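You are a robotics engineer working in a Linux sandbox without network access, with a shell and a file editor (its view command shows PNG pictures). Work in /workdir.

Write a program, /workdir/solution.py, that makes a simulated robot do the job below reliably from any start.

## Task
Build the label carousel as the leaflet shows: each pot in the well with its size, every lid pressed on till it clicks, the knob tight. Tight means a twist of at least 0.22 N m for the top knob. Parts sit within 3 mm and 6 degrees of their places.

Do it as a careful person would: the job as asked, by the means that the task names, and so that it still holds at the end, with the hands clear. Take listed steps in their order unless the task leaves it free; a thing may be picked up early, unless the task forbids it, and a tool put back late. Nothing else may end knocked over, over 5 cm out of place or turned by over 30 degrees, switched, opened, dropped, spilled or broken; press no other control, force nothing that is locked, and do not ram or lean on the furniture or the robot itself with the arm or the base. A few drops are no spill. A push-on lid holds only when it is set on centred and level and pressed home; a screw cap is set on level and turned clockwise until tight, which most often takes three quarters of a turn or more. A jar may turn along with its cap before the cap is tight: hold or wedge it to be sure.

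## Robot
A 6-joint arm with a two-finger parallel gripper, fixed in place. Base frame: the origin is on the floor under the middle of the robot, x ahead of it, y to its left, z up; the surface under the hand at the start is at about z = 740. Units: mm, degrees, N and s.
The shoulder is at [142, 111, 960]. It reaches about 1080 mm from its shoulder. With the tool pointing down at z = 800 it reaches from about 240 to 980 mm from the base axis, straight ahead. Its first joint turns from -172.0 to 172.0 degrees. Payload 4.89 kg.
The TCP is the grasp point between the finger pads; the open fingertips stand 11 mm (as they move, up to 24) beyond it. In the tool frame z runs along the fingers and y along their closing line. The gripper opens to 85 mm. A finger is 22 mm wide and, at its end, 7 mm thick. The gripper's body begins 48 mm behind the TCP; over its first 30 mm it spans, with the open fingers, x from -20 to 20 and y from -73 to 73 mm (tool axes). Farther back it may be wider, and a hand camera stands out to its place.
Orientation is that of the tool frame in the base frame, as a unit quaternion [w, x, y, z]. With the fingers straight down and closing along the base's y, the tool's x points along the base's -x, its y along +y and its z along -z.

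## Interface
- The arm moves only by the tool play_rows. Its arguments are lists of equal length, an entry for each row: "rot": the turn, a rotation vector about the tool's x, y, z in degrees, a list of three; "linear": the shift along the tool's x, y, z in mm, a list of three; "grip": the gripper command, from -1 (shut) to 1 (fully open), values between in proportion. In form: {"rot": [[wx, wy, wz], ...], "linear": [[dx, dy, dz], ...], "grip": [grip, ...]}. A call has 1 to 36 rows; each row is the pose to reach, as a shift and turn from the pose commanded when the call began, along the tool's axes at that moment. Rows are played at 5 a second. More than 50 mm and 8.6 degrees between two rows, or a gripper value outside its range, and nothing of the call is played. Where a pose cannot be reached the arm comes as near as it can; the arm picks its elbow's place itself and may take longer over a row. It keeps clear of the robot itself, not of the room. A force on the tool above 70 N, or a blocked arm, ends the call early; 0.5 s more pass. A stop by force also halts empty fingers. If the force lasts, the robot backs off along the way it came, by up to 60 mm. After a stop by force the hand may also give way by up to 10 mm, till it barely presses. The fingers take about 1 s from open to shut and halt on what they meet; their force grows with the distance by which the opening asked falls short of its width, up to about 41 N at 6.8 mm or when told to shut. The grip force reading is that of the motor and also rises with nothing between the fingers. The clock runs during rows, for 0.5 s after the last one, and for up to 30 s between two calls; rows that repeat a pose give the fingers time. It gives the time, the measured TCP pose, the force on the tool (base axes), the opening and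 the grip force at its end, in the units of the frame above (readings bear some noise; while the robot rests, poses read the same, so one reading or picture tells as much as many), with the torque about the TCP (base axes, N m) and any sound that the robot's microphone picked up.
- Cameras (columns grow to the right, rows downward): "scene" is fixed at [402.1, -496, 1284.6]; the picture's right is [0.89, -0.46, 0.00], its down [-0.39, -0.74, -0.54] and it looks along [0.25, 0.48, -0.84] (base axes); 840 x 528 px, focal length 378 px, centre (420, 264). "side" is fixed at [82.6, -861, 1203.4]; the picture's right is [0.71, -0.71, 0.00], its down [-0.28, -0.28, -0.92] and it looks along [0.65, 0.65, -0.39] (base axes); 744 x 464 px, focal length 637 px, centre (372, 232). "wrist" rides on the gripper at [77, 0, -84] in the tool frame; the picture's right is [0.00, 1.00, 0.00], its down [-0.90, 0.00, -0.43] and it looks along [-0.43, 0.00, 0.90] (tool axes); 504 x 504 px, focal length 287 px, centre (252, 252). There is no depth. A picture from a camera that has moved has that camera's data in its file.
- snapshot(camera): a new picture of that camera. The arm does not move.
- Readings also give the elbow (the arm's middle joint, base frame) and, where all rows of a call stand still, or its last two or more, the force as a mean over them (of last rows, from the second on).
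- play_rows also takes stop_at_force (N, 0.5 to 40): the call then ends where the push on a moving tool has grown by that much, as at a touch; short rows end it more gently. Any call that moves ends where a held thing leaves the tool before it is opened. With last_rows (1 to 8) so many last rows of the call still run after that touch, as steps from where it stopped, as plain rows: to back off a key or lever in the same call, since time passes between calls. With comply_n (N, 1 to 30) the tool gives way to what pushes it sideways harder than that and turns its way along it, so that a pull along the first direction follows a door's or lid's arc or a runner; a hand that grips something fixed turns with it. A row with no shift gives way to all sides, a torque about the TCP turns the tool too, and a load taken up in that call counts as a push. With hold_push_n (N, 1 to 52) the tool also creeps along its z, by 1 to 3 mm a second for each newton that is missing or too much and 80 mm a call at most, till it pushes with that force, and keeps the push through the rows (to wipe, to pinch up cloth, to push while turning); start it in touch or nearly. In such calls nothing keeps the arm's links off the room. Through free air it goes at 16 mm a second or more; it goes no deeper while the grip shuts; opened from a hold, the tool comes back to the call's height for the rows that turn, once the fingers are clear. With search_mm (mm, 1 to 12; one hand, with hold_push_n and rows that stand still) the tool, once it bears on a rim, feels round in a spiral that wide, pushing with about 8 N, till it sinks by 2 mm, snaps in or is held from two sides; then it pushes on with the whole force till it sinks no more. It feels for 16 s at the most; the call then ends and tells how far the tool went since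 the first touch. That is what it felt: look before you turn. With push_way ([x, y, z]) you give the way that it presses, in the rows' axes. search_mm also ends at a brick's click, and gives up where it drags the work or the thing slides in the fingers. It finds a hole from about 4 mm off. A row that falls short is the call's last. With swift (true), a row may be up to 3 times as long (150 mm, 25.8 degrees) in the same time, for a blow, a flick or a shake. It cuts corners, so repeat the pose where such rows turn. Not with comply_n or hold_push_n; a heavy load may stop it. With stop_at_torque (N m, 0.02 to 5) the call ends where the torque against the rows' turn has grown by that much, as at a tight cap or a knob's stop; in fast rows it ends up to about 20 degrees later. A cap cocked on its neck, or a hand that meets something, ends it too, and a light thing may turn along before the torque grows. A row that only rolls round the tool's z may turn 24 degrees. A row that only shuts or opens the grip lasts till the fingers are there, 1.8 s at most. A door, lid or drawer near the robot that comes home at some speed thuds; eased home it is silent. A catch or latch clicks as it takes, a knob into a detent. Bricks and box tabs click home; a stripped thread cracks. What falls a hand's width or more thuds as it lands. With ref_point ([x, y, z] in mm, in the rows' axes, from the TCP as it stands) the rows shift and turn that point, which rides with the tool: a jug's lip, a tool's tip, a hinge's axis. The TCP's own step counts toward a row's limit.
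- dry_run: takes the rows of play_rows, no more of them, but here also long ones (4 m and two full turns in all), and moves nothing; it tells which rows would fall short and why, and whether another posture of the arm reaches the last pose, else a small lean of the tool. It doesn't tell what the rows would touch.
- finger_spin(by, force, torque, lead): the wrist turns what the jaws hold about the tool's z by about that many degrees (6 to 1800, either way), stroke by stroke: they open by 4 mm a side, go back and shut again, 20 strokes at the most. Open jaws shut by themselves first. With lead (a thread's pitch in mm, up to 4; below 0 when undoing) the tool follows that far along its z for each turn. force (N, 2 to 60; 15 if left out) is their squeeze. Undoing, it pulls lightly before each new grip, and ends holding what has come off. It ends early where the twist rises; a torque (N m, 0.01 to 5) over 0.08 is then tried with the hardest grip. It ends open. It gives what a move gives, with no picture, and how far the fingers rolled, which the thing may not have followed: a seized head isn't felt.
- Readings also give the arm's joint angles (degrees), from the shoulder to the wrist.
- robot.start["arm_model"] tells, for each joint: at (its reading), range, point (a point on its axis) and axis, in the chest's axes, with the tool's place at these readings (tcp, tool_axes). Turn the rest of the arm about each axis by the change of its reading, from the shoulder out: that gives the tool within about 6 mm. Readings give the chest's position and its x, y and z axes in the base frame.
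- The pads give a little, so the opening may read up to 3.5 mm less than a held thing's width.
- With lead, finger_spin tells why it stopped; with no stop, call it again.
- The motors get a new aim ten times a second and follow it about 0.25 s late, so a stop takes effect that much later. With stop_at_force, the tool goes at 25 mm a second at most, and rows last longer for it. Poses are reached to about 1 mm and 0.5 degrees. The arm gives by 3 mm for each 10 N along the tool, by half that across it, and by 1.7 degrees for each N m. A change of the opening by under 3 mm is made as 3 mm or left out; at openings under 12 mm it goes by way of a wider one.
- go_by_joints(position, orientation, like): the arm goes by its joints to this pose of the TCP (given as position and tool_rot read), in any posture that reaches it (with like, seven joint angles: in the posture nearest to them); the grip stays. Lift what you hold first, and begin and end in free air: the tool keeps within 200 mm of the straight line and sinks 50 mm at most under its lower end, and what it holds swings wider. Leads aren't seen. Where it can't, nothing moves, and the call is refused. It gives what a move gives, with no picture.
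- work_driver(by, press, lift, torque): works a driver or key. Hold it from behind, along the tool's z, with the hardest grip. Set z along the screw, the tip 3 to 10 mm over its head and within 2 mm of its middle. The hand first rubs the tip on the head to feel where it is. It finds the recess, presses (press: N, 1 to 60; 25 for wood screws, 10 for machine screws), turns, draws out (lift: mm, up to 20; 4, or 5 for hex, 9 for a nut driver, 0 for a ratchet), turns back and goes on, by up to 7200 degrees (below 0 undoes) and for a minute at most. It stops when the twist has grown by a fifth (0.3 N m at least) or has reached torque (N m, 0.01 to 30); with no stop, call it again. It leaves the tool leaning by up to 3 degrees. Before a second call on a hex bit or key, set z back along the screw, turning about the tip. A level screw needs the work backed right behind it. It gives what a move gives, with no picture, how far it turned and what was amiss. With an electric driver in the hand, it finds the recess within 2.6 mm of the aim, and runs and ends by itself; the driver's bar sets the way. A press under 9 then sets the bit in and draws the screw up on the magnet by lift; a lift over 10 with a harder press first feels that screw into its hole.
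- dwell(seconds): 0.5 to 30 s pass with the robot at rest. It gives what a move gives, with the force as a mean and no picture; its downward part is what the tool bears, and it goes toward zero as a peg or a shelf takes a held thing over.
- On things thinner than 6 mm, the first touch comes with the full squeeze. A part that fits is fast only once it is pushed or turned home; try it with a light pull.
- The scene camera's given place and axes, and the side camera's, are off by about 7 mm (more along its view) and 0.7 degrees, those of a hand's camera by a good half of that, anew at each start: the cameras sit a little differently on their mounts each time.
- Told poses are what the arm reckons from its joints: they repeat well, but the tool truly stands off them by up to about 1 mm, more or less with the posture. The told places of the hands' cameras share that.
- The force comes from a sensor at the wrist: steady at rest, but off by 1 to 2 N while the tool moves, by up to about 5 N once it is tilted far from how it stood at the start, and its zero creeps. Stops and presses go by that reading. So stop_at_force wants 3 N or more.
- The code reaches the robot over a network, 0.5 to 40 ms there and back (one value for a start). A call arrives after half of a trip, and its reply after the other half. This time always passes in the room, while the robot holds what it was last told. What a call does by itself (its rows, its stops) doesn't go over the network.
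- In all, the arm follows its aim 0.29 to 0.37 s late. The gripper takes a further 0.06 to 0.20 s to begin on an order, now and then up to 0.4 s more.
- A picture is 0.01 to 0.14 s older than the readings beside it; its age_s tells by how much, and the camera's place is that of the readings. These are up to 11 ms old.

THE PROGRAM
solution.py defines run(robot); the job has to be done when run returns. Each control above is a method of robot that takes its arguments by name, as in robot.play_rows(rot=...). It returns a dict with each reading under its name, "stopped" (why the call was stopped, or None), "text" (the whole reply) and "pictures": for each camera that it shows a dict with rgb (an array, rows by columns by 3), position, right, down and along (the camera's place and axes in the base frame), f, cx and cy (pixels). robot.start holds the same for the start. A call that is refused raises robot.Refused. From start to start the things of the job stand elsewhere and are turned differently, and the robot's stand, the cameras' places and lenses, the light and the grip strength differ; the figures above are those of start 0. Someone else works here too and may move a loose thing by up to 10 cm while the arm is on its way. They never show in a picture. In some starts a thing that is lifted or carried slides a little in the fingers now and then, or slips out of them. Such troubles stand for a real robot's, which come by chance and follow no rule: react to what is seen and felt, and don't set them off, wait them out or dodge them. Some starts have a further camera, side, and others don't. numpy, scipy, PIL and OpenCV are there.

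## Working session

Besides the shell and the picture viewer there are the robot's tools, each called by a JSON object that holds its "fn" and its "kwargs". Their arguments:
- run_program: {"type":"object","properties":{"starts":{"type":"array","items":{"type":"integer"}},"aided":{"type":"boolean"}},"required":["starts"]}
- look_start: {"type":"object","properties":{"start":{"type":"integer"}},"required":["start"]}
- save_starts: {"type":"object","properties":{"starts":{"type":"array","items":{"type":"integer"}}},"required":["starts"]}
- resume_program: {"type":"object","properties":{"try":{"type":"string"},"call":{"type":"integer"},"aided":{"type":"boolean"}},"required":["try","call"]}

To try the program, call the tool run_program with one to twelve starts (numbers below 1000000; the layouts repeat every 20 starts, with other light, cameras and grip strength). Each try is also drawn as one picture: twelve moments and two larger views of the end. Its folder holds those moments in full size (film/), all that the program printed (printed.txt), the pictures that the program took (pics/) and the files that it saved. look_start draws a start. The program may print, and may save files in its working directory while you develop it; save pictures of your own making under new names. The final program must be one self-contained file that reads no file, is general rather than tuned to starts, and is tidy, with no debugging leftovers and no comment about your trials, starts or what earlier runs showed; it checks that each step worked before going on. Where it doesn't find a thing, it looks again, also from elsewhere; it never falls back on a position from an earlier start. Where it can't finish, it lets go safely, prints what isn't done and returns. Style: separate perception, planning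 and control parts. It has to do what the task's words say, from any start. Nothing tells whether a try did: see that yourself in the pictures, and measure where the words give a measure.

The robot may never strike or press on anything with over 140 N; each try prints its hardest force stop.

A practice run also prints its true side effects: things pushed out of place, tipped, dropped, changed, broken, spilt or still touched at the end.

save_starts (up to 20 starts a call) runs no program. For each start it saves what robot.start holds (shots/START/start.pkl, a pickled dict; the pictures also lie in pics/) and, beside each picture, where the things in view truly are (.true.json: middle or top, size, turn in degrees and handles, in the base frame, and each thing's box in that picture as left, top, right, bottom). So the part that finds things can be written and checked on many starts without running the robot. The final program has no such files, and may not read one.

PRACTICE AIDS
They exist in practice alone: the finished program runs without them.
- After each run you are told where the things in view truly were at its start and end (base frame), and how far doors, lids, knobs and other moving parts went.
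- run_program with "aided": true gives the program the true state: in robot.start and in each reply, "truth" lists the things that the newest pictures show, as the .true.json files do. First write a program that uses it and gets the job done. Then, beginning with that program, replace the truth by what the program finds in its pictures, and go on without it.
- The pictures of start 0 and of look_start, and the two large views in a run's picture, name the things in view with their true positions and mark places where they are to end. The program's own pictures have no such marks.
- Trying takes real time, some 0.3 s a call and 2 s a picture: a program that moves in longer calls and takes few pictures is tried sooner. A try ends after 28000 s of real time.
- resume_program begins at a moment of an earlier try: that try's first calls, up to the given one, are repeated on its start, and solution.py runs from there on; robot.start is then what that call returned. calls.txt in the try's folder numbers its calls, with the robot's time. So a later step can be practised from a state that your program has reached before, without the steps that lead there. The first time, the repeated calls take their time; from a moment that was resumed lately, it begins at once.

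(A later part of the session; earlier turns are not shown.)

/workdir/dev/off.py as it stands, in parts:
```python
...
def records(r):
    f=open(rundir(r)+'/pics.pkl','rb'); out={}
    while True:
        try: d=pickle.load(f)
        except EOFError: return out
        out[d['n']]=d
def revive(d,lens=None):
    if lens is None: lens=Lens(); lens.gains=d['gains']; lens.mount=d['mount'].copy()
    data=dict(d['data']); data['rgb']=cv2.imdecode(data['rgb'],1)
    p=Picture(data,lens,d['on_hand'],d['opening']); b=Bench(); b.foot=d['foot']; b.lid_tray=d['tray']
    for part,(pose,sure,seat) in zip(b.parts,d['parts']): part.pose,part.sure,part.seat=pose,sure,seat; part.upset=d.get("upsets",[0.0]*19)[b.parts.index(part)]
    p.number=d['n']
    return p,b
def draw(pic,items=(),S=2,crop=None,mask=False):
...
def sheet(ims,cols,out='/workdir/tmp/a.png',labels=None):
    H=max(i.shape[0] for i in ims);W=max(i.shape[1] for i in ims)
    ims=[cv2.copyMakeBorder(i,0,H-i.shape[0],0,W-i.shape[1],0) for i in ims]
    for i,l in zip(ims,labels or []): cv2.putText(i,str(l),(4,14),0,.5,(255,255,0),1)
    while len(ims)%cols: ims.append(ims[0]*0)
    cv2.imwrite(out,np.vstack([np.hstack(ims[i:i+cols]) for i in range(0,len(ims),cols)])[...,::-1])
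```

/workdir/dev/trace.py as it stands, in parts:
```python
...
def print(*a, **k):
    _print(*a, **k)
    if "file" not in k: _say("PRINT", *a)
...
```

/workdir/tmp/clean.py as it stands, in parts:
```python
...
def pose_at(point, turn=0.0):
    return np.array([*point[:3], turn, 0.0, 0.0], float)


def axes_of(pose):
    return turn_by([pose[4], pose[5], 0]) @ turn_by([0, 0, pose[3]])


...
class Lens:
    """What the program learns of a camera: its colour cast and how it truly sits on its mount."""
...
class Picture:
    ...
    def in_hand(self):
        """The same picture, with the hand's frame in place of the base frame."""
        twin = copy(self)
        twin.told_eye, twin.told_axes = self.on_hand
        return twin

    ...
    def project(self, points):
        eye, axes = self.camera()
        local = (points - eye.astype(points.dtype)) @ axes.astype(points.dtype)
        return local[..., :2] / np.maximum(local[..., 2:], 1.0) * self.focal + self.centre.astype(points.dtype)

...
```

```bash
cd /workdir; awk '/===== upper tier/{f=1} f' runs/025_start5049/log.txt | grep -v "snap wrist" | head -40 | cut -c1-190; echo; echo "#### 10054"; awk '/===== upper tier/{f=1} /===== collar/{f=0} f' runs/025_start10054/log.txt | grep -v "snap wrist" | cut -c1-190 | sed -n '8,30p'
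```

```text
[179  269.5] ===== upper tier
[180  272.0]   play n9  [ 792.5 -382.   890.2    3.1   -0.2    0.5] F [0.1, -0.45, 0.3] Tz 0.02 gap 85.1 0.1
[181  272.0] update unsure:  (0.1s)
[181  272.0] plan_grasp tier at [ 839.9 -379.7  740.5    5.8    0.     0. ] -> [ 839.9 -379.7  782.2    5.8    0.     0. ] open 45.0 room 100.0 (0.0s)
[182  273.6]   play n4  [ 839.6 -379.7  822.     5.6   -0.1    0.1] F [0.57, -0.49, 0.01] Tz 0.02 gap 45.2 0.0
[183  273.6] fit <measure> pics[181, 183] [ 840.1 -379.7  739.9    5.9    0.2   -0.1] d[ 0.3  0.  -0.6  0.   0.2 -0.1] s0.49 (0.0s)
[183  273.6] fit <measure> pics[181, 183] [ 840.3 -379.7  739.6    5.8    0.     0. ] d[ 0.1 -0.   0.  -0.   0.   0. ] s0.49 (0.0s)
[183  273.6] fit <measure> pics[183] [ 840.3 -379.7  739.6    5.8    0.     0. ] d[0. 0. 0. 0. 0. 0.] s0.00 (0.0s)
[184  276.4]   play n10  [ 799.7 -318.   940.6  -57.    -0.1   -0.1] F [-0.31, -0.15, 0.07] Tz 0.02 gap 45.2 0.0
[185  276.4] fit <find_plate> pics[185] [ 865.5 -429.1  741.     7.8    0.     0. ] d[ 1.2  0.1  1.3 -2.2  0.   0. ] s0.82 (0.0s)
[185  276.4] search tier upset 0.0 [ 865.4 -429.   741.     7.8    0.     0. ] s0.82 levels 1 (0.4s)
[185  276.4] update unsure:  (0.5s)
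[185  276.4] plan_grasp tier at [ 865.4 -429.   741.     7.8    0.     0. ] -> [ 866.4 -428.9  784.5    7.8    1.6  -11.9] open 45.0 room 100.0 (0.0s)
[186  279.9]   play n12  [ 866.3 -429.3  824.6    8.     1.6  -12.1] F [-0.24, -0.69, 0.03] Tz 0.01 gap 45.2 0.0
[187  279.9] fit <measure> pics[185, 187] [ 866.1 -429.8  739.5    7.9    0.1   -0.2] d[ 0.6 -0.8 -1.5  0.1  0.1 -0.2] s0.79 (0.0s)
[187  279.9] fit <measure> pics[185, 187] [ 866.  -429.9  739.6    7.8    0.     0. ] d[-0.1 -0.   0.  -0.   0.   0. ] s0.79 (0.0s)
[187  279.9] fit <measure> pics[187] [ 866.  -429.9  739.6    7.8    0.     0. ] d[ 0.  0.  0. -0.  0.  0.] s0.77 (0.0s)
[188  283.1]   play n12 {'stop_at_force': 4.0} [ 866.9 -429.4  782.9    8.     1.6  -12.1] F [-0.29, -0.36, 0.3] Tz -0.02 gap 45.2 0.1
[189  284.5]   play n1  [ 866.9 -429.4  783.     8.     1.6  -12.1] F [-0.38, -0.21, 0.6] Tz -0.02 gap 26.4 34.0
[190  284.5] fit <close_on> pics[190] [ 865.9 -430.6  739.6    7.7    0.     0. ] d[-0.1 -0.8  0.  -0.1  0.   0. ] s0.60 (0.0s)
[190  284.5] fit <pose_in_hand> pics[190] [ -9.8  -0.9 -41.8   0.1   0.3  11. ] d[ 0.3  0.1  0.2  0.3  0.3 -1.2] s0.60 (0.0s)
[190  284.5] close_on tier True hold [-10.   -1.  -42.1  -0.2  -0.   12.2] (0.1s)
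[191  287.7]   play n12  [ 754.6 -272.5  853.4    7.8    1.7  -11.7] F [-0.2, -0.3, -1.4] Tz 0.01 gap 26.4 34.3
[192  290.8]   play n12  [ 657.7 -136.   818.9    7.8    1.6  -12.7] F [-0.52, 1.26, 22.79] Tz 0.01 gap 26.4 33.3
[193  290.8] fit <pose_in_hand> pics[193] [ -9.5  -0.9 -38.1  -0.1   0.5  12. ] d[ 0.3  0.   3.7 -0.2  0.3  1. ] s0.59 (0.0s)
[193  290.8] check_hold SLID hold [ -9.7  -1.  -38.3  -0.4   0.3  13.1] (0.0s)
[194  292.7]   play n11 {'stop_at_force': 4.0} [ 657.6 -136.1  809.5    7.8    1.7  -12.5] F [-0.6, -0.7, 2.2] Tz 0.0 gap 26.4 33.9 stopped in row 7: the force on the tool changed by as much
[195  294.4]   play n1  [ 656.5 -135.6  809.     7.8    1.7  -12.5] F [0.02, -0.52, 1.29] Tz 0.02 gap 44.8 0.0
[196  295.6]   play n3  [ 656.4 -135.7  847.3    8.     1.7  -12.2] F [-0.72, -0.34, 0.17] Tz -0.02 gap 44.8 0.1
[197  297.3]   play n5  [ 607.5 -139.2  893.4    3.2    0.1    0.2] F [-0.52, -0.43, -0.04] Tz 0.0 gap 44.8 0.0
[198  297.3] fit <find_plate> pics[198] [ 692.7 -130.3  744.3    9.4    0.     0. ] d[-3.5  0.4  4.7 -0.6  0.   0. ] s0.24 (0.0s)
[198  297.3] update unsure: tier,teal pot,orange pot,pink pot (1.1s)
[198  297.3] fit <find_plate> pics[198] [ 692.6 -130.3  744.5    9.4    0.     0. ] d[-2.1  0.4  2.9 -0.6  0.   0. ] s0.24 (0.0s)
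[198  297.3] fit <find_plate> pics[198] [ 664.1 -129.6  761.6   13.2    0.     0. ] d[-3.3  3.3  6.   3.2  0.   0. ] s0.31 (0.0s)
[198  297.3] fit <find_plate> pics[198] [ 667.7 -132.7  767.     6.1    0.     0. ] d[ 2.4  0.7 -0.6  1.1  0.   0. ] s0.37 (0.0s)
[198  297.3] fit <find_plate> pics[198] [ 656.5 -135.8  779.9    7.7    0.     0. ] d[-0.6  2.1 -1.7  2.7  0.   0. ] s0.85 (0.0s)
[198  297.3] fit <find_plate> pics[198] [ 656.5 -135.8  780.1    7.7    0.     0. ] d[  7.3   0.  -13.5  -2.3   0.    0. ] s0.84 (0.0s)
[198  297.3] fit <find_plate> pics[198] [ 650.8 -139.2  805.3    1.4    0.     0. ] d[ 1.6  2.8 -6.4  1.4  0.   0. ] s0.20 (0.0s)
[198  297.3] fit <find_plate> pics[198] [ 637.  -131.7  821.1   11.5    0.     0. ] d[ 3.5  2.  -2.5  1.5  0.   0. ] s0.16 (0.0s)
[198  297.3] search_fallen tier NOT FOUND wide (3.4s)

#### 10054
[186  272.4] fit <measure> pics[186] [ 789.5 -285.2  740.2    5.6    0.     0. ] d[ 0. -0.  0. -0.  0.  0.] s0.91 (0.0s)
[187  275.5]   play n12 {'stop_at_force': 4.0} [ 789.7 -285.2  781.8    5.8    0.1    0.1] F [0.01, -0.07, 0.67] Tz 0.01 gap 45.1 0.1
[188  276.9]   play n1  [ 789.7 -285.2  781.9    5.8    0.1    0.1] F [-0.01, -0.07, 0.87] Tz 0.0 gap 26.2 34.0
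[189  276.9] fit <close_on> pics[189] [ 789.4 -285.1  740.2    5.7    0.     0. ] d[-0.1  0.1  0.   0.1  0.   0. ] s0.67 (0.0s)
[189  276.9] fit <pose_in_hand> pics[189] [ -0.3  -0.  -42.2   0.2   0.5   0.7] d[ 0.1 -0.  -0.5  0.3  0.6  0.8] s0.67 (0.0s)
[189  276.9] close_on tier True hold [ -0.4   0.  -41.6  -0.1  -0.   -0.1] (0.1s)
[190  278.6]   play n11  [ 789.1 -285.5  907.2    5.8    0.1    0.1] F [0.2, -0.4, 0.1] Tz 0.01 gap 15.4 0.1 stopped in row 6: the held thing left the tool; the commanded pose is now the mea
[190  278.6] PRINT upper tier: the move was stopped (stopped in row 6: the held thing left the tool; the commanded pose is now the measured one)
[191  281.0]   play n9  [ 500.1 -280.2  910.5    1.     0.    -0.1] F [-0.41, -0.28, 0.48] Tz 0.01 gap 85.1 0.1
[192  281.0] fit <track_carousel> pics[192] [ 557.7 -279.1  740.2    1.     0.     0. ] d[-0.3  0.2  0.   0.   0.   0. ] s0.75 (0.0s)
[193  283.2]   play n8  [ 741.5 -286.2  889.8    1.     0.    -0.1] F [0.63, -0.04, 0.72] Tz 0.0 gap 85.1 0.0
[194  283.2] update unsure:  (0.1s)
[194  283.2] plan_grasp tier at [ 785.5 -285.5  740.2    5.6    0.     0. ] -> [ 785.5 -285.5  781.8    5.6    0.     0. ] open 45.0 room 100.0 (0.0s)
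[195  284.7]   play n4  [ 785.1 -285.6  821.6    5.5   -0.2   -0. ] F [0.61, -0.43, 0.4] Tz 0.01 gap 45.1 0.0
[196  284.7] fit <measure> pics[194, 196] [ 785.6 -285.5  740.2    5.6    0.2   -0.1] d[ 0.1  0.1  0.1  0.   0.2 -0.1] s0.89 (0.0s)
[196  284.7] fit <measure> pics[194, 196] [ 785.6 -285.5  740.2    5.6    0.     0. ] d[-0. -0.  0. -0.  0.  0.] s0.89 (0.0s)
[196  284.7] fit <measure> pics[196] [ 785.7 -285.4  740.2    5.5    0.     0. ] d[ 0.1  0.   0.  -0.   0.   0. ] s0.90 (0.0s)
[197  287.8]   play n12 {'stop_at_force': 4.0} [ 785.4 -285.4  781.7    5.5   -0.2   -0. ] F [0.17, -0.13, 0.87] Tz 0.02 gap 45.1 0.1
[198  289.2]   play n1  [ 785.4 -285.3  781.8    5.5   -0.2   -0. ] F [0.08, -0.08, 1.15] Tz 0.01 gap 26.2 33.9
[199  289.2] fit <close_on> pics[199] [ 785.7 -285.3  740.2    5.5    0.     0. ] d[-0.   0.1  0.   0.   0.   0. ] s0.67 (0.0s)
[199  289.2] fit <pose_in_hand> pics[199] [  0.2   0.1 -42.2   0.4   0.8   0.7] d[ 0.1 -0.  -0.3  0.3  0.6  0.7] s0.69 (0.0s)
[199  289.2] close_on tier True hold [  0.1   0.1 -41.9   0.1   0.2   0. ] (0.1s)
[200  292.1]   play n11  [ 694.2 -282.9  922.1    3.8    0.1    0. ] F [0.9, -0.5, -0.7] Tz -0.01 gap 26.2 33.6
```

```bash
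cd /workdir; awk '/===== green pot/{f=1} /===== red pot/{f=0} f' runs/025_start7051/log.txt | grep -v "snap wrist" | cut -c1-210 | head -70; grep -i -m3 "left the tool\|slipped" runs/015_start29/log.txt | cut -c1-250
```

```text
[ 45   80.4] ===== green pot
[ 46   83.8]   play n13  [527.4 -18.4 893.    0.3   0.1   0.2] F [-0.16, -0.07, 0.28] Tz 0.01 gap 60.8 0.1
[ 47   83.8] update unsure: teal pot (0.4s)
[ 47   83.8] plan_grasp green pot at [574.9 -17.1 742.4   0.    0.    0. ] -> [574.9 -17.1 779.9   0.4   0.    0. ] open 60.0 room 17.5 (0.1s)
[ 48   86.1]   play n5  [574.8 -16.9 814.2   0.5  -0.1   0.2] F [0.4, 0.02, -0.08] Tz 0.0 gap 60.8 0.1
[ 49   86.1] fit <measure> pics[47, 49] [576.3 -17.  741.5   0.    0.1  -1.6] d[ 1.3  0.1 -0.9  0.   0.1 -1.6] s0.45 (0.0s)
[ 49   86.1] fit <measure> pics[47, 49] [576.2 -17.  739.6   0.    0.    0. ] d[-0.1 -0.   0.   0.   0.   0. ] s0.45 (0.0s)
[ 49   86.1] fit <measure> pics[49] [575.8 -16.6 739.6   0.    0.    0. ] d[-0.5  0.4  0.   0.   0.   0. ] s0.03 (0.0s)
[ 50   88.9]   play n10  [537.   45.2 942.7 -59.3  -0.1   0.3] F [-0.33, 0.25, 0.07] Tz -0.02 gap 60.8 0.1
[ 51   88.9] update unsure: green pot (0.4s)
[ 51   88.9] search_fallen green pot NOT FOUND wide (4.6s)
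[ 52   97.8]   play n16  [527.2 -75.7 942.5  50.2   0.1  -0.2] F [-0.06, 0.07, -0.16] Tz -0.02 gap 60.8 0.0
[ 53   97.8] search green pot upset 0.0 [599.9   1.3 742.5   0.    0.    0. ] s0.70 levels 1 (0.3s)
[ 53   97.8] update unsure:  (0.4s)
[ 53   97.8] plan_grasp green pot at [599.9   1.3 742.5   0.    0.    0. ] -> [599.9   1.3 780.1  -7.1   0.    0. ] open 60.0 room 9.0 (0.1s)
[ 54  101.1]   play n10  [599.6   1.4 813.4  -7.2  -0.2   0.4] F [0.61, -0.1, 0.07] Tz 0.0 gap 60.8 0.1
[ 55  101.1] fit <measure> pics[53, 55] [599.    0.2 745.6   0.    0.7  -0.7] d[-0.9 -1.   3.1  0.   0.7 -0.7] s0.69 (0.0s)
[ 55  101.1] fit <measure> pics[53, 55] [599.4  -0.  743.6   0.    0.    0. ] d[ 0.4 -0.3  0.   0.   0.   0. ] s0.65 (0.0s)
[ 55  101.1] fit <measure> pics[55] [599.4  -0.3 743.6   0.    0.    0. ] d[-0.  -0.3  0.   0.   0.   0. ] s0.77 (0.0s)
[ 56  104.1]   play n11 {'stop_at_force': 4.0} [599.1  -0.4 780.9  -7.1  -0.2   0.4] F [0.4, 0.13, 0.51] Tz 0.0 gap 60.8 0.1
[ 57  106.3]   play n1  [599.2  -0.4 781.3  -7.1  -0.1   0.4] F [0.05, 0.08, 0.59] Tz 0.01 gap 46.0 24.6
[ 58  106.3] fit <close_on> pics[58] [599.4  -1.2 743.6   0.    0.    0. ] d[-0.  -0.9  0.   0.   0.   0. ] s0.90 (0.0s)
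[ 58  106.3] fit <pose_in_hand> pics[58] [  1.1  -0.5 -39.2  -0.   -0.2   0.2] d[ 0.6 -0.1 -1.7  0.  -0.3  0.5] s0.92 (0.0s)
[ 58  106.3] close_on green pot True hold [  0.5  -0.4 -37.5  -0.    0.1  -0.3] (0.1s)
[ 59  111.0]   play n19  [ 576.6 -206.5  810.8    0.3   -0.3    0.3] F [0.18, -0.44, 0.14] Tz 0.0 gap 46.0 24.2
[ 60  111.0] fit <pose_in_hand> pics[60] [  0.   -0.6 -36.6  -0.   -0.4  -0.3] d[-1.1 -0.1  2.6  0.  -0.2 -0.5] s0.86 (0.0s)
[ 60  111.0] check_hold SLID hold [ -0.6  -0.5 -34.9  -0.   -0.1  -0.8] (0.0s)
[ 60  111.0] fit <track_carousel> pics[60] [ 615.5 -167.2  739.6    0.3    0.     0. ] d[-0.3 -0.2  0.  -0.1  0.   0. ] s0.81 (0.0s)
[ 61  113.4]   play n8  [ 577.  -206.8  808.5    0.3    0.1    0.7] F [0.22, -0.2, 0.41] Tz 0.0 gap 46.0 23.8
[ 62  113.4] fit <pose_in_hand> pics[62] [ -0.8  -0.6 -34.5  -0.   -0.5  -0.8] d[-0.8 -0.   2.1  0.  -0.2 -0.5] s0.90 (0.0s)
[ 62  113.4] check_hold SLID hold [ -1.4  -0.5 -32.8  -0.   -0.2  -1.3] (0.0s)
[ 62  113.4] fit <track_carousel> pics[62] [ 615.3 -167.4  739.6    0.3    0.     0. ] d[-0.5 -0.3  0.  -0.2  0.   0. ] s0.81 (0.0s)
[ 63  116.0]   play n9  [ 578.8 -206.6  806.5    0.6    0.3    1.3] F [0.19, 0.05, 0.14] Tz 0.0 gap 46.0 23.9
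[ 64  116.0] fit <pose_in_hand> pics[64] [ -0.9  -0.6 -34.2  -0.   -0.6  -1. ] d[-0.1  0.   0.3  0.  -0.1 -0.2] s0.86 (0.0s)
[ 64  116.0] fit <track_carousel> pics[64] [ 615.5 -167.3  739.6    0.3    0.     0. ] d[-0.3 -0.3  0.  -0.2  0.   0. ] s0.79 (0.0s)
[ 65  118.5]   play n15 {'stop_at_force': 4.0} [ 578.3 -206.2  791.4    0.6    0.3    1.3] F [0.0, 0.1, 0.6] Tz 0.0 gap 46.0 23.7 stopped in row 9: the force on the tool changed by as much as was asked; the com
[ 66  119.6]   play n2  [ 578.2 -206.2  791.3    0.6    0.3    1.3] F [-1.4, 0.7, 5.8] Tz -0.01 gap 46.0 24.2
[ 67  120.5]   play n1  [ 578.3 -206.2  791.3    0.6    0.3    1.3] F [0.4, -0.1, 1.1] Tz 0.01 gap 46.0 23.9
[ 67  120.5] height_over 4.9 off [-0.3  0.4] (0.0s)
[ 68  123.0]   play n9  [ 578.9 -207.2  806.5    0.6    0.3    1.3] F [0.26, -0.29, 0.27] Tz 0.01 gap 46.0 24.3
[ 69  123.0] fit <pose_in_hand> pics[69] [ -0.5  -0.7 -34.6  -0.   -0.6  -1.2] d[ 0.3 -0.  -0.2  0.  -0.1 -0.4] s0.88 (0.0s)
[ 69  123.0] fit <track_carousel> pics[69] [ 615.5 -167.4  739.6    0.3    0.     0. ] d[-0.3 -0.3  0.  -0.1  0.   0. ] s0.76 (0.0s)
[ 70  125.9]   play n17 {'stop_at_force': 4.0} [ 578.1 -207.   791.3    0.6    0.3    1.3] F [0.0, -0.3, 0.8] Tz 0.0 gap 46.0 24.0 stopped in row 12: the force on the tool changed by as much as was asked; the c
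[ 71  127.1]   play n2  [ 578.1 -207.1  791.3    0.6    0.5    1.3] F [-4.1, 1.4, 6.1] Tz 0.0 gap 46.0 23.5
[ 72  128.0]   play n1  [ 578.3 -207.   791.4    0.5    0.3    1.6] F [-3.7, -0.9, 1.3] Tz -0.04 gap 46.0 23.9
[ 72  128.0] height_over 5.0 off [-0.5 -0.4] (0.0s)
[ 73  145.3]   play n5 {'hold_push_n': 8.0, 'search_mm': 3} [ 576.9 -206.7  790.6    3.1    0.1    0.8] F [-0.81, -0.01, 7.15] Tz -0.02 gap 46.0 24.3 the tool went since the first touch: [-1.4, 0.1, -0.6]
[ 74  146.4]   play n2  [ 577.2 -206.4  792.3    3.1    0.1    0.8] F [-3.3, 2.6, -1.5] Tz -0.01 gap 46.0 23.7
[ 74  146.4] height_over 5.9 off [-1.2 -0. ] (0.0s)
[ 75  149.0]   play n9  [ 580.1 -208.   808.4    0.3    0.1    1.1] F [0.24, -0.1, 0.06] Tz 0.0 gap 45.6 23.3
[ 76  149.0] fit <pose_in_hand> pics[76] [ -0.7  -0.8 -33.6  -0.   -0.7  -1.4] d[ 0.1 -0.1  0.9  0.  -0.2 -0.6] s0.91 (0.0s)
[ 76  149.0] fit <track_carousel> pics[76] [ 615.3 -166.8  739.6   -0.1    0.     0. ] d[-0.5  0.2  0.  -0.5  0.   0. ] s0.82 (0.0s)
[ 77  151.5]   play n18 {'stop_at_force': 4.0} [ 578.7 -207.4  796.4    0.3    0.2    1.1] F [-0.7, 0.0, 0.5] Tz 0.0 gap 45.6 23.2 stopped in row 10: the force on the tool changed by as much as was asked; the c
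[ 78  152.7]   play n2  [ 578.6 -207.4  796.3    0.5    0.1    1.1] F [-2.1, 0.6, 4.7] Tz 0.0 gap 45.6 23.3
[ 79  153.6]   play n1  [ 578.7 -207.5  796.4    0.5    0.2    1.3] F [-2.6, 1.2, 1.5] Tz 0.01 gap 45.6 23.4
[ 79  153.6] height_over 10.0 off [ 0.1 -1. ] (0.0s)
[ 80  156.7]   play n5 {'hold_push_n': 8.0, 'search_mm': 3} [ 576.9 -207.1  790.     0.2    0.1    1.1] F [-2.32, 1.65, 5.49] Tz 0.01 gap 45.6 23.0 the tool went since the first touch: [-1.2, 0.4, -5.8] stopped
[ 81  157.8]   play n2  [ 577.  -206.9  792.1    0.2    0.1    1.1] F [0.2, 0.0, 0.0] Tz 0.0 gap 45.6 22.8
[ 81  157.8] height_over 5.7 off [-1.6 -0.5] (0.0s)
[ 81  157.8] PRINT green pot: the green pot does not go in
[ 82  162.4]   play n19  [601.2  -0.9 796.4   0.2   0.1   1.1] F [0.5, 0.11, -0.05] Tz 0.01 gap 45.6 22.8
[ 83  162.4] fit <pose_in_hand> pics[83] [  0.9  -0.6 -37.7  -0.   -0.5  -0.7] d[ 1.7  0.1 -3.2  0.   0.   0.1] s0.98 (0.0s)
[ 83  162.4] check_hold SLID hold [  0.2  -0.5 -36.   -0.   -0.2  -1.2] (0.0s)
[ 84  165.1]   play n13 {'stop_at_force': 4.0} [600.3  -0.4 780.3   0.2   0.1   1.1] F [0.5, -0.1, 0.9] Tz 0.01 gap 45.6 23.0 stopped in row 10: the force on the tool changed by as much as was asked; the comman
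[ 85  166.4]   play n1  [600.3  -0.4 780.3   0.2   0.1   1.1] F [0.39, -0.07, 0.45] Tz 0.01 gap 60.4 0.0
[ 86  167.7]   play n3  [600.5  -0.4 812.1   0.2   0.1   1.1] F [0.01, 0.05, -0.03] Tz -0.01 gap 60.4 0.0
[ 87  169.9]   play n7  [ 558.2 -168.3  909.6    0.3    0.1    0.2] F [-0.26, -0.25, 0.46] Tz -0.02 gap 85.2 0.1
[ 88  169.9] fit <track_carousel> pics[88] [ 615.4 -166.6  739.6    0.2    0.     0. ] d[-0.4  0.4  0.  -0.3  0.   0. ] s0.80 (0.0s)
[ 89  171.9]   play n6  [551.6  -1.8 893.1   0.6   0.2  -0.1] F [0.13, 0.17, -0.01] Tz 0.0 gap 85.2 0.0
[ 90  171.9] update unsure:  (0.1s)
[300  622.8] PRINT lid of the pink pot: the lid has slipped out
```

```bash
cd /workdir; cat > tmp/t9.py <<'EOF'
exec(open('/workdir/dev/off.py').read())
R=records('/workdir/runs/025_start7051'); ims=[]
for n,h in ((58,[1.1,-0.5,-39.2,0,-.2,.2]),(60,[0,-.6,-36.6,0,-.4,-.3]),(62,[-.8,-.6,-34.5,0,-.5,-.8])):
    p,b=revive(R[n]); ims.append(draw(p.in_hand(),[(b.pots['green'].outline,np.array(h))],3,(160,170,345,360)))
sheet(ims,3)
EOF
python tmp/t9.py; grep -B12 -m1 "slipped out" runs/015_start29/log.txt | cut -c1-200
```

```text
[295  613.3]   snap wrist
[295  613.3] fit <measure> pics[293, 295] [ 574.1 -707.4  743.1    0.    -0.6   -0.8] d[ 0.4  0.1 -0.5  0.  -0.6 -0.8] s0.98 (0.0s)
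[295  613.3] fit <measure> pics[293, 295] [ 573.7 -707.2  743.8    0.     0.     0. ] d[-0.4  0.3  0.   0.   0.   0. ] s0.98 (0.0s)
[295  613.3] fit <measure> pics[295] [ 573.7 -707.   743.8    0.     0.     0. ] d[0.  0.1 0.  0.  0.  0. ] s0.99 (0.0s)
[296  615.9]   play n9 {'stop_at_force': 4.0} [ 573.9 -706.9  766.6  -42.1   -0.1    0.1] F [0.81, 0.46, -0.17] Tz 0.0 gap 63.5 0.0
[297  617.4]   play n1  [ 573.9 -706.9  766.7  -42.1   -0.1    0.1] F [0.9, 0.4, 0.12] Tz 0.0 gap 51.7 18.0
[298  617.4]   snap wrist
[298  617.4] fit <close_on> pics[298] [ 573.3 -707.1  743.8    0.     0.     0. ] d[-0.3 -0.1  0.   0.   0.   0. ] s0.95 (0.0s)
[298  617.4] fit <pose_in_hand> pics[298] [ -0.7  -0.6 -22.9   0.    0.1  -0. ] d[-0.1 -0.   0.1  0.   0.  -0.1] s0.98 (0.0s)
[298  617.4] close_on lid True hold [ -0.6  -0.5 -23.    0.    0.1   0.1] (0.0s)
[299  622.8]   play n20  [ 633.5 -413.7  880.9  -41.9   -0.3    0.1] F [0.68, 0.35, -0.85] Tz 0.01 gap 50.0 19.9
[300  622.8]   snap wrist
[300  622.8] PRINT lid of the pink pot: the lid has slipped out
```

View /workdir/tmp/a.png

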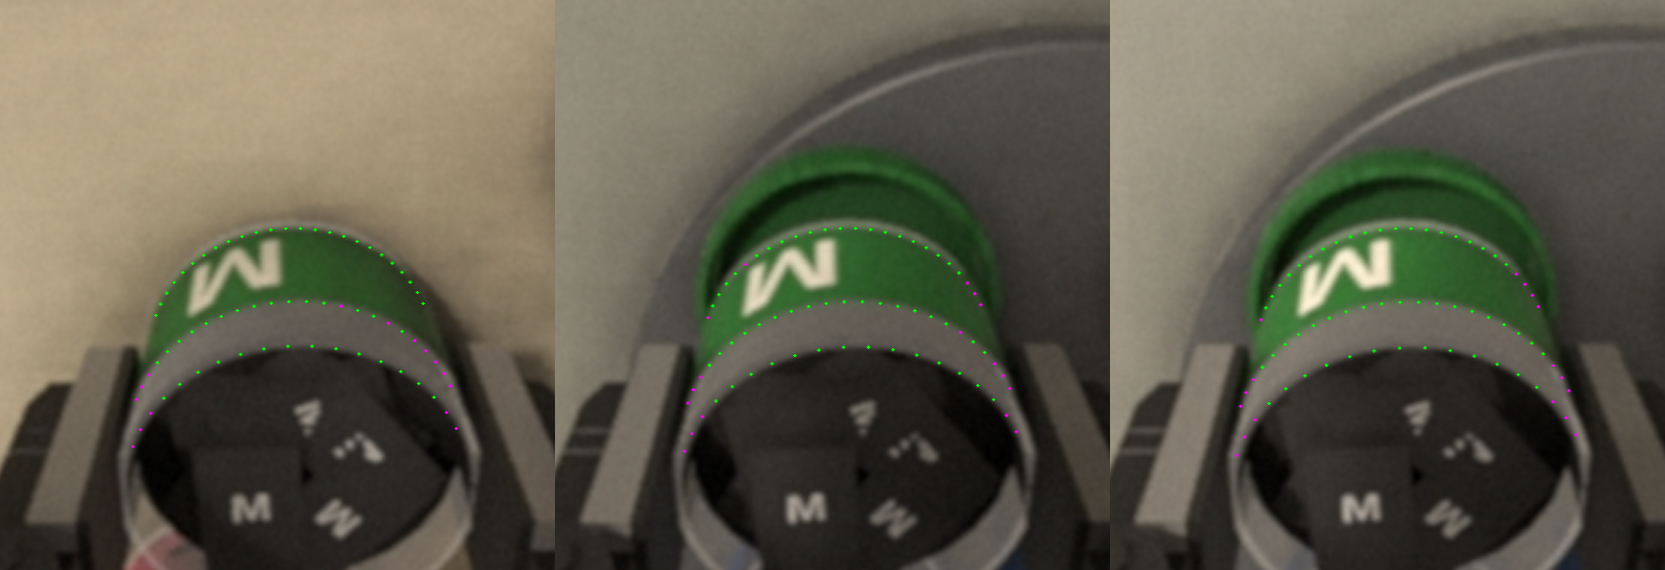

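```bash
cd /workdir; cat > tmp/t10.py <<'EOF'
exec(open('/workdir/dev/off.py').read())
ims=[]
for s in range(20):
    st=pickle.load(open(f'/workdir/shots/{s}/start.pkl','rb')); p=Picture(st['pictures']['scene'],Lens())
    f=glob.glob(f'/workdir/shots/{s}/pics/*scene.true.json')[0]; d=json.load(open(f)); T=d if isinstance(d,list) else d.get('things',d)
    t=[t for t in T if 'foot' in json.dumps(t)[:60]][0]
    if s==0: print(t)
    mid=t.get('middle'); turn=[v for k,v in t.items() if 'turn' in k][0]
    foot=pose_at([mid[0],mid[1],740],turn+90)
    xs,ys=np.meshgrid(np.arange(-360,340,2.5),np.arange(420,-420,-2.5))
    P=foot[:3]+np.stack([xs,ys,0*xs],-1)@axes_of(foot).T
    im=cv2.remap(p.raw,p.project(P).astype(np.float32),None,cv2.INTER_LINEAR).copy()
    for x,y in ((-160, -120), (-160, 120), (-160, -200), (-160, 200), (-185, 0), (195, 0)):
        cv2.circle(im,(int((x+360)/2.5),int((420-y)/2.5)),int((85 if y==0 else 30)/2.5),(255,0,0),1)
    ims.append(im)
sheet(ims,7,labels=list(range(20)))
EOF
python tmp/t10.py
```

```text
{'name': 'carousel foot', 'centre': [641.0, -222.0, 804.0], 'size': [170.0, 170.0, 128.0], 'yaw': -94.0, 'tilt': 0, 'foot_top_z': [740.0, 868.0], 'box': [419, 215, 519, 308]}Traceback (most recent call last):
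  File "/workdir/tmp/t10.py", line 8, in <module>
    mid=t.get('middle'); turn=[v for k,v in t.items() if 'turn' in k][0]
                              ~~~~~~~~~~~~~~~~~~~~~~~~~~~~~~~~~~~~~~~^^^
IndexError: list index out of range
```

View /workdir/tmp/a.png

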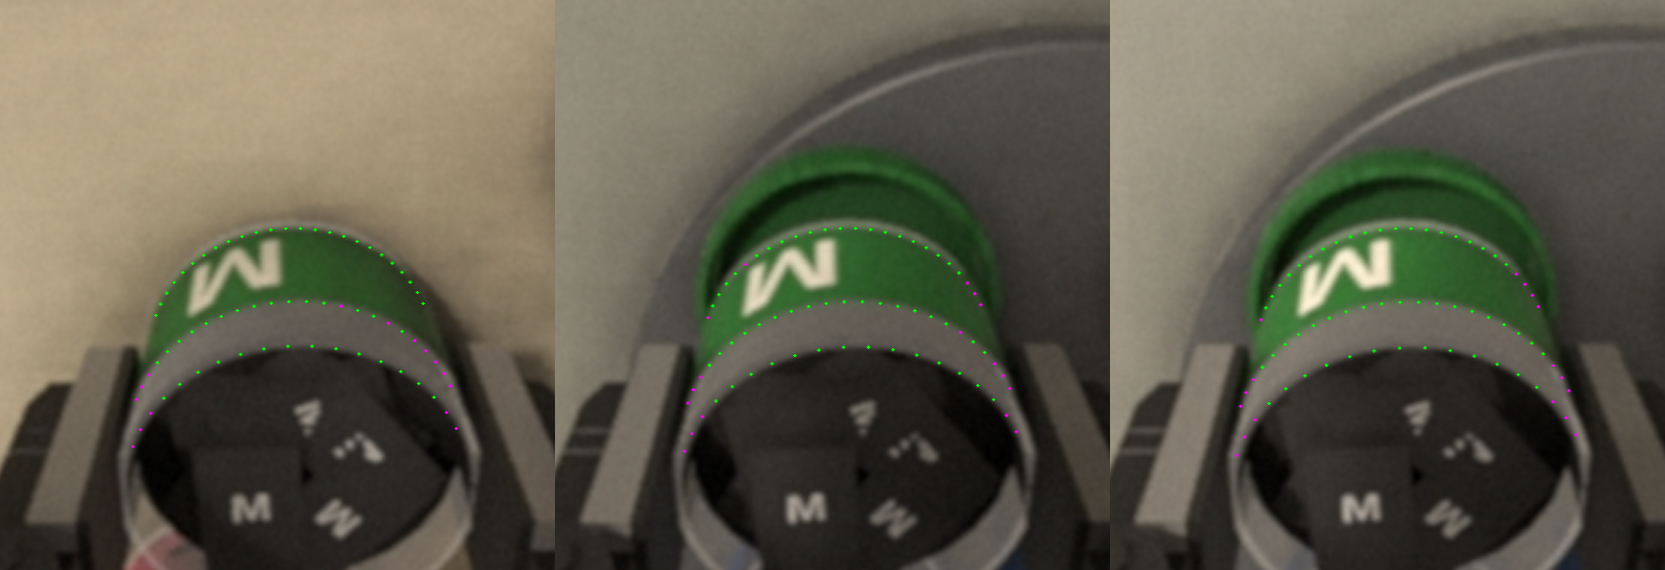

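```bash
cd /workdir; wc -l src/*; cat src/a_head.py; cat src/c_planning.py
```

```text
  141 src/a_head.py
  400 src/b_perception.py
  283 src/b_world.py
  192 src/c_planning.py
  116 src/d_control.py
  421 src/e_job.py
 1553 total
"""Builds the label carousel in the order of its leaflet.

Lengths are in mm, angles in degrees, forces in N. The pose of a part is the array
[x, y, z, turn, tilt about x, tilt about y] of the middle of its underside, in the base frame.
The pose of the hand is that of its TCP, with z up along the fingers and x away from its camera.

    PERCEPTION  finds the parts in pictures by fitting their outlines
    PLANNING    chooses views, grasps and routes
    CONTROL     moves the arm and feels
    THE JOB     takes the leaflet's steps and checks each of them
"""
from collections import namedtuple
from copy import copy
from dataclasses import dataclass
from functools import partial

import cv2
import numpy as np
from scipy.optimize import least_squares
from scipy.spatial.transform import Rotation

# ======================================================================================
# THE KIT AND THE HAND
# ======================================================================================

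TABLE_Z = 740.0
TRAY_FLOOR, TRAY_RIM, TRAY_HALF_SIZE = 4.0, 10.0, (124.0, 130.0)

# Wells counter-clockwise; a pot's band has the colour of the well with its size.
LOWER_WELLS = ("red", "yellow", "green", "blue")
UPPER_WELLS = ("teal", "orange", "purple", "pink")
# colour: hue, half width of its range of hues, saturation
COLOURS = {"red": (2, 14, 0.76), "orange": (24, 11, 0.85), "yellow": (48, 12, 0.85), "green": (128, 26, 0.55),
           "teal": (182, 20, 0.70), "blue": (221, 18, 0.73), "purple": (268, 24, 0.56), "pink": (340, 18, 0.42),
           "brass": (41, 14, 0.72)}

PLATE_RADIUS, WELL_CIRCLE, WELL_RADIUS, WELL_DEPTH = 85.0, 56.0, 27.2, 8.0
FOOT_PLATE, TIER_PLATE = 14.0, 4.0
# Heights on the post, from the underside of the foot.
TIER_SEAT, COLLAR_SEAT, KNOB_SEAT, STUD_TOP = 65.5, 109.5, 118.5, 128.0
LID_SEAT = 29.0
THREAD_PITCH = 1.25

# radius: where the fingers take it; grip_height: of the fingertips over its underside;
# slack: of the open fingers on each side; squeeze: opening asked below its width
Kind = namedtuple("Kind", "name radius height grip_height slack squeeze")
POT = Kind("pot", 23.0, 36.0, 16.0, 7.0, 6.0)
LID = Kind("lid", 26.5, 10.0, 2.8, 5.0, 6.5)
TIER = Kind("tier", 13.5, 44.0, 18.0, 9.0, 12.0)
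COLLAR = Kind("collar", 13.5, 9.0, 2.6, 7.0, 6.5)
KNOB = Kind("knob", 17.0, 22.0, 3.0, 7.0, 7.6)

BAND_BOTTOM, BAND_TOP = 4.0, 26.2
# How far a part that has fallen is pitched from upright. Its pose is then that of the spot that it rests on;
# a pot on its side rests on the middle of its band, with its mouth towards -x.
UPRIGHT, ON_SIDE, UPSIDE_DOWN = 0.0, 90.0, 180.0

FULL_OPENING = 85.0
POINTING_DOWN = np.diag([-1.0, 1.0, -1.0])
AHEAD, UP = np.array([1.0, 0.0, 0.0]), np.array([0.0, 0.0, 1.0])


def unit(angle):
    """The level unit vector(s) at an azimuth."""
    a = np.radians(angle)
    return np.stack([np.cos(a), np.sin(a), np.zeros_like(a)], axis=-1)


def azimuth(vector):
    return float(np.degrees(np.arctan2(vector[1], vector[0])))


def wrap(angle, period=360.0):
    return (angle + period / 2) % period - period / 2


def level_distance(a, b):
    return float(np.hypot(a[0] - b[0], a[1] - b[1]))


def turn_by(vector):
    """The rotation matrix of a rotation vector."""
    return cv2.Rodrigues(np.radians(np.asarray(vector, float)))[0]


def turn_vector(matrix):
    return Rotation.from_matrix(matrix).as_rotvec(degrees=True)


def pose_at(point, turn=0.0):
    return np.array([*point[:3], turn, 0.0, 0.0], float)


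def axes_of(pose):
    return turn_by([pose[4], pose[5], 0]) @ turn_by([0, 0, pose[3]])


def pose_from(point, axes):
    swing = np.cross(UP, axes[:, 2])
    sine = np.linalg.norm(swing)
    tilt = swing * np.degrees(np.arctan2(sine, axes[2, 2])) / max(sine, 1e-9)
    return np.array([*point, azimuth(turn_by(-tilt) @ axes[:, 0]), tilt[0], tilt[1]])


def compose(frame, pose):
    """A pose that is given in a frame, in the axes in which that frame is given."""
    axes = axes_of(frame)
    return pose_from(frame[:3] + axes @ pose[:3], axes @ axes_of(pose))


def inverse(pose):
    axes = axes_of(pose).T
    return pose_from(-axes @ pose[:3], axes)


def raised(pose, by):
    return pose + np.array([0.0, 0.0, by, 0.0, 0.0, 0.0])


def turned_to(pose, turn):
    return np.array([*pose[:3], turn, *pose[4:]])


def pitched(pose, by):
    return compose(pose, np.array([0.0, 0.0, 0.0, 0.0, 0.0, by]))


def tilt_of(pose):
    return float(np.hypot(pose[4], pose[5]))


def well_offset(index):
    """The middle of a well in the axes of its plate."""
    return WELL_CIRCLE * unit(45.0 + 90.0 * index)


def fingertip_depth(opening):
    """How far the fingertips stand beyond the TCP; they swing on links."""
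    return 11.2 + 0.93 * (np.sqrt(57.15 ** 2 - (opening / 2 - 5.0) ** 2) - 43.1)




# ======================================================================================
# PLANNING
# ======================================================================================

ARM_AXIS = np.array([60.0, 0.0, 960.0])
ARM_SIDE_OFFSET, WRIST_LENGTH, WRIST_OFFSET, ARM_SPAN = 134.0, 242.0, 100.0, 800.0
WRIST_RANGE = 160.0
VIEW_ANGLE = 28.0
ROOM_BESIDE, ROOM_BELOW, LEAST_ROOM = 8.0, 12.0, -2.5

Grasp = namedtuple("Grasp", "pose opening hover")


def arm_heading(point):
    """The azimuth of the plane in which the arm reaches to a point."""
    reach = max(level_distance(point, ARM_AXIS), ARM_SIDE_OFFSET)
    return azimuth(point[:3] - ARM_AXIS) - np.degrees(np.arcsin(ARM_SIDE_OFFSET / reach))


def unwound(pose):
    """The same pose of the hand, with its turn counted so that the wrist stays within its range."""
    heading = arm_heading(pose)
    return turned_to(pose, heading + wrap(pose[3] - heading))


def is_reachable(pose):
    along_hand = axes_of(pose)[:, 2]
    wrist = pose[:3] + WRIST_LENGTH * along_hand
    sideways = unit(arm_heading(wrist) + 90.0)
    outward = np.cross(sideways, along_hand)
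    forearm_end = wrist - WRIST_OFFSET * outward / np.linalg.norm(outward)
    return np.linalg.norm(forearm_end - ARM_AXIS - ARM_SIDE_OFFSET * sideways) < ARM_SPAN


def within_reach(pose):
    """The pose, drawn towards the robot as far as the arm needs."""
    pose = pose.copy()
    for _ in range(200):
        if is_reachable(pose):
            break
        pose[:3] -= 2.0 * unit(azimuth(pose[:3] - ARM_AXIS))
    return pose


def view_of(point, turn, height, pitch=0.0):
    """A pose of the hand, about that high over a point, from which its camera sees the point aslant."""
    behind = (height + 84.0) * np.tan(np.radians(VIEW_ANGLE)) - 77.0
    return within_reach(compose(pitched(pose_at(point, turn), -pitch), pose_at([-behind, 0.0, height])))


def calibration_views(foot):
    wells, heading = raised(foot, FOOT_PLATE + WELL_DEPTH)[:3], arm_heading(foot)
    aside = [wells + 45.0 * unit(foot[3]) + 70.0 * side * unit(foot[3] + 90.0) for side in (1, -1)]
    return [view_of(wells, heading - 80.0, 150.0), view_of(wells, heading + 130.0, 150.0),
            view_of(wells, foot[3], 150.0, 20.0), view_of(wells, foot[3], 150.0, -25.0),
            view_of(aside[0], foot[3], 170.0), view_of(aside[1], foot[3], 170.0)]


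def survey_views(foot):
    """Views of the table on both sides of the carousel and behind it, then farther out."""
    places = [(60, -250), (215, 0), (60, 250), (150, 300), (-30, 300), (-60, 0), (-30, -300), (150, -300),
              (240, -150), (40, -440), (40, 420)]
    return [view_of(compose(foot, pose_at([x, y, 0.0])), foot[3], 230.0) for x, y in places]


def search_views(place, foot):
    """Views of a place from several sides, then of the whole table."""
    near = [view_of(place, foot[3] + turn, height) for turn, height in ((0, 150), (-60, 200), (50, 200))]
    return near + sorted(survey_views(foot), key=lambda view: level_distance(view, place))


def hand_shape(opening, load=()):
    """The hand and the solids that it carries, as rows of x, y, height of the underside and radius."""
    half, tip = opening / 2, -fingertip_depth(opening)
    finger = [(x, half + 3.5, tip, 3.8) for x in (-7.5, 0.0, 7.5)]
    finger += [(x, half + 6.0, tip + 12.0, 6.5) for x in (-5.0, 5.0)]
    finger += [(x, half + 17.0, tip + 36.0, 13.0) for x in (-7.0, 7.0)] + [(0.0, 52.0, 42.0, 24.0)]
    body = [(0.0, 0.0, 46.0, 42.0), (-77.0, 0.0, 60.0, 25.0), (46.0, 0.0, 75.0, 24.0)]
    wrist = [(-160.0, 0.0, WRIST_LENGTH, 140.0), (55.0, 0.0, WRIST_LENGTH, 140.0), (40.0, 0.0, 130.0, 45.0)]
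    carried = [(solid.x, solid.y, solid.bottom, solid.radius) for solid in load]
    return np.array(finger + [(x, -y, z, r) for x, y, z, r in finger] + body + wrist + carried)


def gaps_and_heights(pose, shape, obstacles):
    """For each piece of the hand and each obstacle: the level gap, and the piece's height over it."""
    pieces, obstacles = pose[:3] + shape[:, :3] @ axes_of(pose).T, np.asarray(obstacles)
    gaps = np.linalg.norm(pieces[:, None, :2] - obstacles[:, :2], axis=-1) - shape[:, 3:] - obstacles[:, 2]
    return gaps, pieces[:, 2:] - obstacles[:, 4]


def room_at(pose, shape, obstacles):
    """The least gap beside the hand as it comes straight down to a pose."""
    gaps, heights = gaps_and_heights(pose, shape, obstacles)
    return np.min(gaps[heights < 1.0], initial=100.0)


def free_height(pose, shape, obstacles):
    """The least height of the TCP at which the hand passes safely over this place."""
    gaps, heights = gaps_and_heights(pose, shape, obstacles)
    return pose[2] + ROOM_BELOW - np.min(heights[gaps < ROOM_BESIDE], initial=1000.0)


def steps_between(start, goal, stride, turn_stride=8.0):
    """Evenly spaced poses of the hand, the goal the last of them."""
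    change = goal - start
    count = max(np.linalg.norm(change[:3]) / stride, (abs(change[3]) + tilt_of(change)) / turn_stride, 1.0)
    return list(np.linspace(start, goal, int(np.ceil(count)) + 1)[1:])


def plan_route(start, goal, shape, obstacles, post):
    """Corners of a short, low way: up, across (round the post if that pays) and down."""
    start, goal, obstacles = unwound(start), unwound(goal), np.array(obstacles)
    detours = [start[:3]] + [post[:3] + radius * unit(angle) for radius in (80, 125) for angle in range(0, 360, 30)]
    best, best_cost = None, np.inf
    for via in [[]] + [[np.array([*place[:2], *goal[2:]])] for place in detours]:
        corners = [start, *via, goal]
        length = sum(level_distance(a, b) for a, b in zip(corners, corners[1:])) + 60.0 * len(via)
        if length + 2.5 * max(start[2], goal[2]) >= best_cost or not all(map(is_reachable, via)):
            continue
        poses = [pose for a, b in zip(corners, corners[1:]) for pose in steps_between(a, b, 8.0)]
        height = max(free_height(pose, shape, obstacles) for pose in poses)
        cost = length + 2.5 * max(height, start[2], goal[2])
        if cost < best_cost:
            best, best_cost = [within_reach(raised(c, max(height - c[2], 0.0))) for c in corners], cost
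    return best + [goal]


def grasp_pose(part, turn, lean):
    """The hand round a part; leaning, it takes the part by the lower corners of its pads."""
    kind = part.kind
    pad = np.array([-6.0 if lean else 0.0, 0.0, -fingertip_depth(2 * kind.radius)])
    contact = pitched(pose_at((kind.grip_height + 5.0 * np.sin(np.radians(lean))) * UP), -lean)
    return compose(compose(turned_to(part.pose, turn), contact), pose_at(-pad))


def plan_grasp(part, obstacles, wanted_turn, failed_turns=()):
    """The grasp with room for the fingers that is nearest to the wanted turn and lean, or None.

    The hand stands upright if it can, but leans far to take a lid that it has to turn over.
    """
    kind, heading, obstacles = part.kind, arm_heading(part.pose), np.array(obstacles)
    leans = (0.0, 12.0, 18.0, 24.0, 30.0)
    if part.upset:
        wanted_turn = part.pose[3] if part.has_turn else heading
        leans = (45.0, 38.0, 0.0) if kind is LID else leans
    turns = part.pose[3] + np.arange(-20.0, 21.0, 10.0) if part.has_turn else wanted_turn + np.arange(-180.0, 180.0, 7.5)
    best, best_merit = None, -np.inf
    for lean in leans:
        for turn in turns[np.abs(wrap(turns - heading)) < (WRIST_RANGE if lean <= 30.0 else 80.0)]:
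            pose = grasp_pose(part, turn, lean)
            hover = raised(pose, part.height - kind.grip_height + 14.0)
            if not is_reachable(hover):
                continue
            cost = 0.02 * abs(wrap(turn - wanted_turn)) + (8.0 + 0.2 * abs(lean - leans[0])) * (lean != leans[0])
            cost += 6.0 * np.sum(np.cos(np.radians(turn - np.array(failed_turns))) ** 4)
            for slack in (kind.slack, 3.5):
                opening = 2 * (kind.radius + slack)
                room = room_at(pose, hand_shape(opening), obstacles)
                if room > LEAST_ROOM and min(room, slack) - cost > best_merit:
                    best, best_merit = Grasp(pose, opening, hover), min(room, slack) - cost
    return best


def plan_tipping(part, hold, foot, obstacles):
    """The pose of the hand that stands a fallen part on its edge, past the point from which it drops towards upright.

    It is the one with the most room that the arm reaches on the table in front of the kit, or None.
    """
    kind, obstacles = part.kind, np.array(obstacles)
    middle = compose(hold, pose_at(part.height / 2 * UP))[:3]
    shape = hand_shape(2 * (kind.radius + kind.slack))
    best, best_room = None, 0.0
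    for aside in (-120.0, 120.0, -200.0, 200.0, 0.0):
        place = compose(foot, pose_at([-155.0, aside, np.hypot(kind.radius, kind.height / 2)]))
        beside = min(level_distance(place, solid) - solid[2] for solid in obstacles) - kind.radius
        for turn in arm_heading(place) + np.outer((75.0, 60.0, 90.0, 45.0, 105.0), (1, -1)).ravel():
            pose = compose(pitched(turned_to(place, turn), 70.0 if kind is LID else 62.0), pose_at(-middle))
            room = min(room_at(pose, shape, obstacles), beside, 40.0)
            if room > best_room and is_reachable(raised(pose, 100.0)):
                best, best_room = pose, room
    return best


def spare_place(part, places, obstacles):
    """Of places where parts have stood, the nearest with room for this one and within easy reach."""
    def merit(place):
        room = min(level_distance(place, solid) - solid.radius for solid in obstacles if solid.top > place[2] + 1.0)
        room -= max(solid.radius for solid in part.solids(place))
        return min(room, 12.0) - 0.01 * level_distance(place, part.pose)
    return max((place for place in places if is_reachable(pose_at(place[:3] + 150.0 * UP))), key=merit, default=None)
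```

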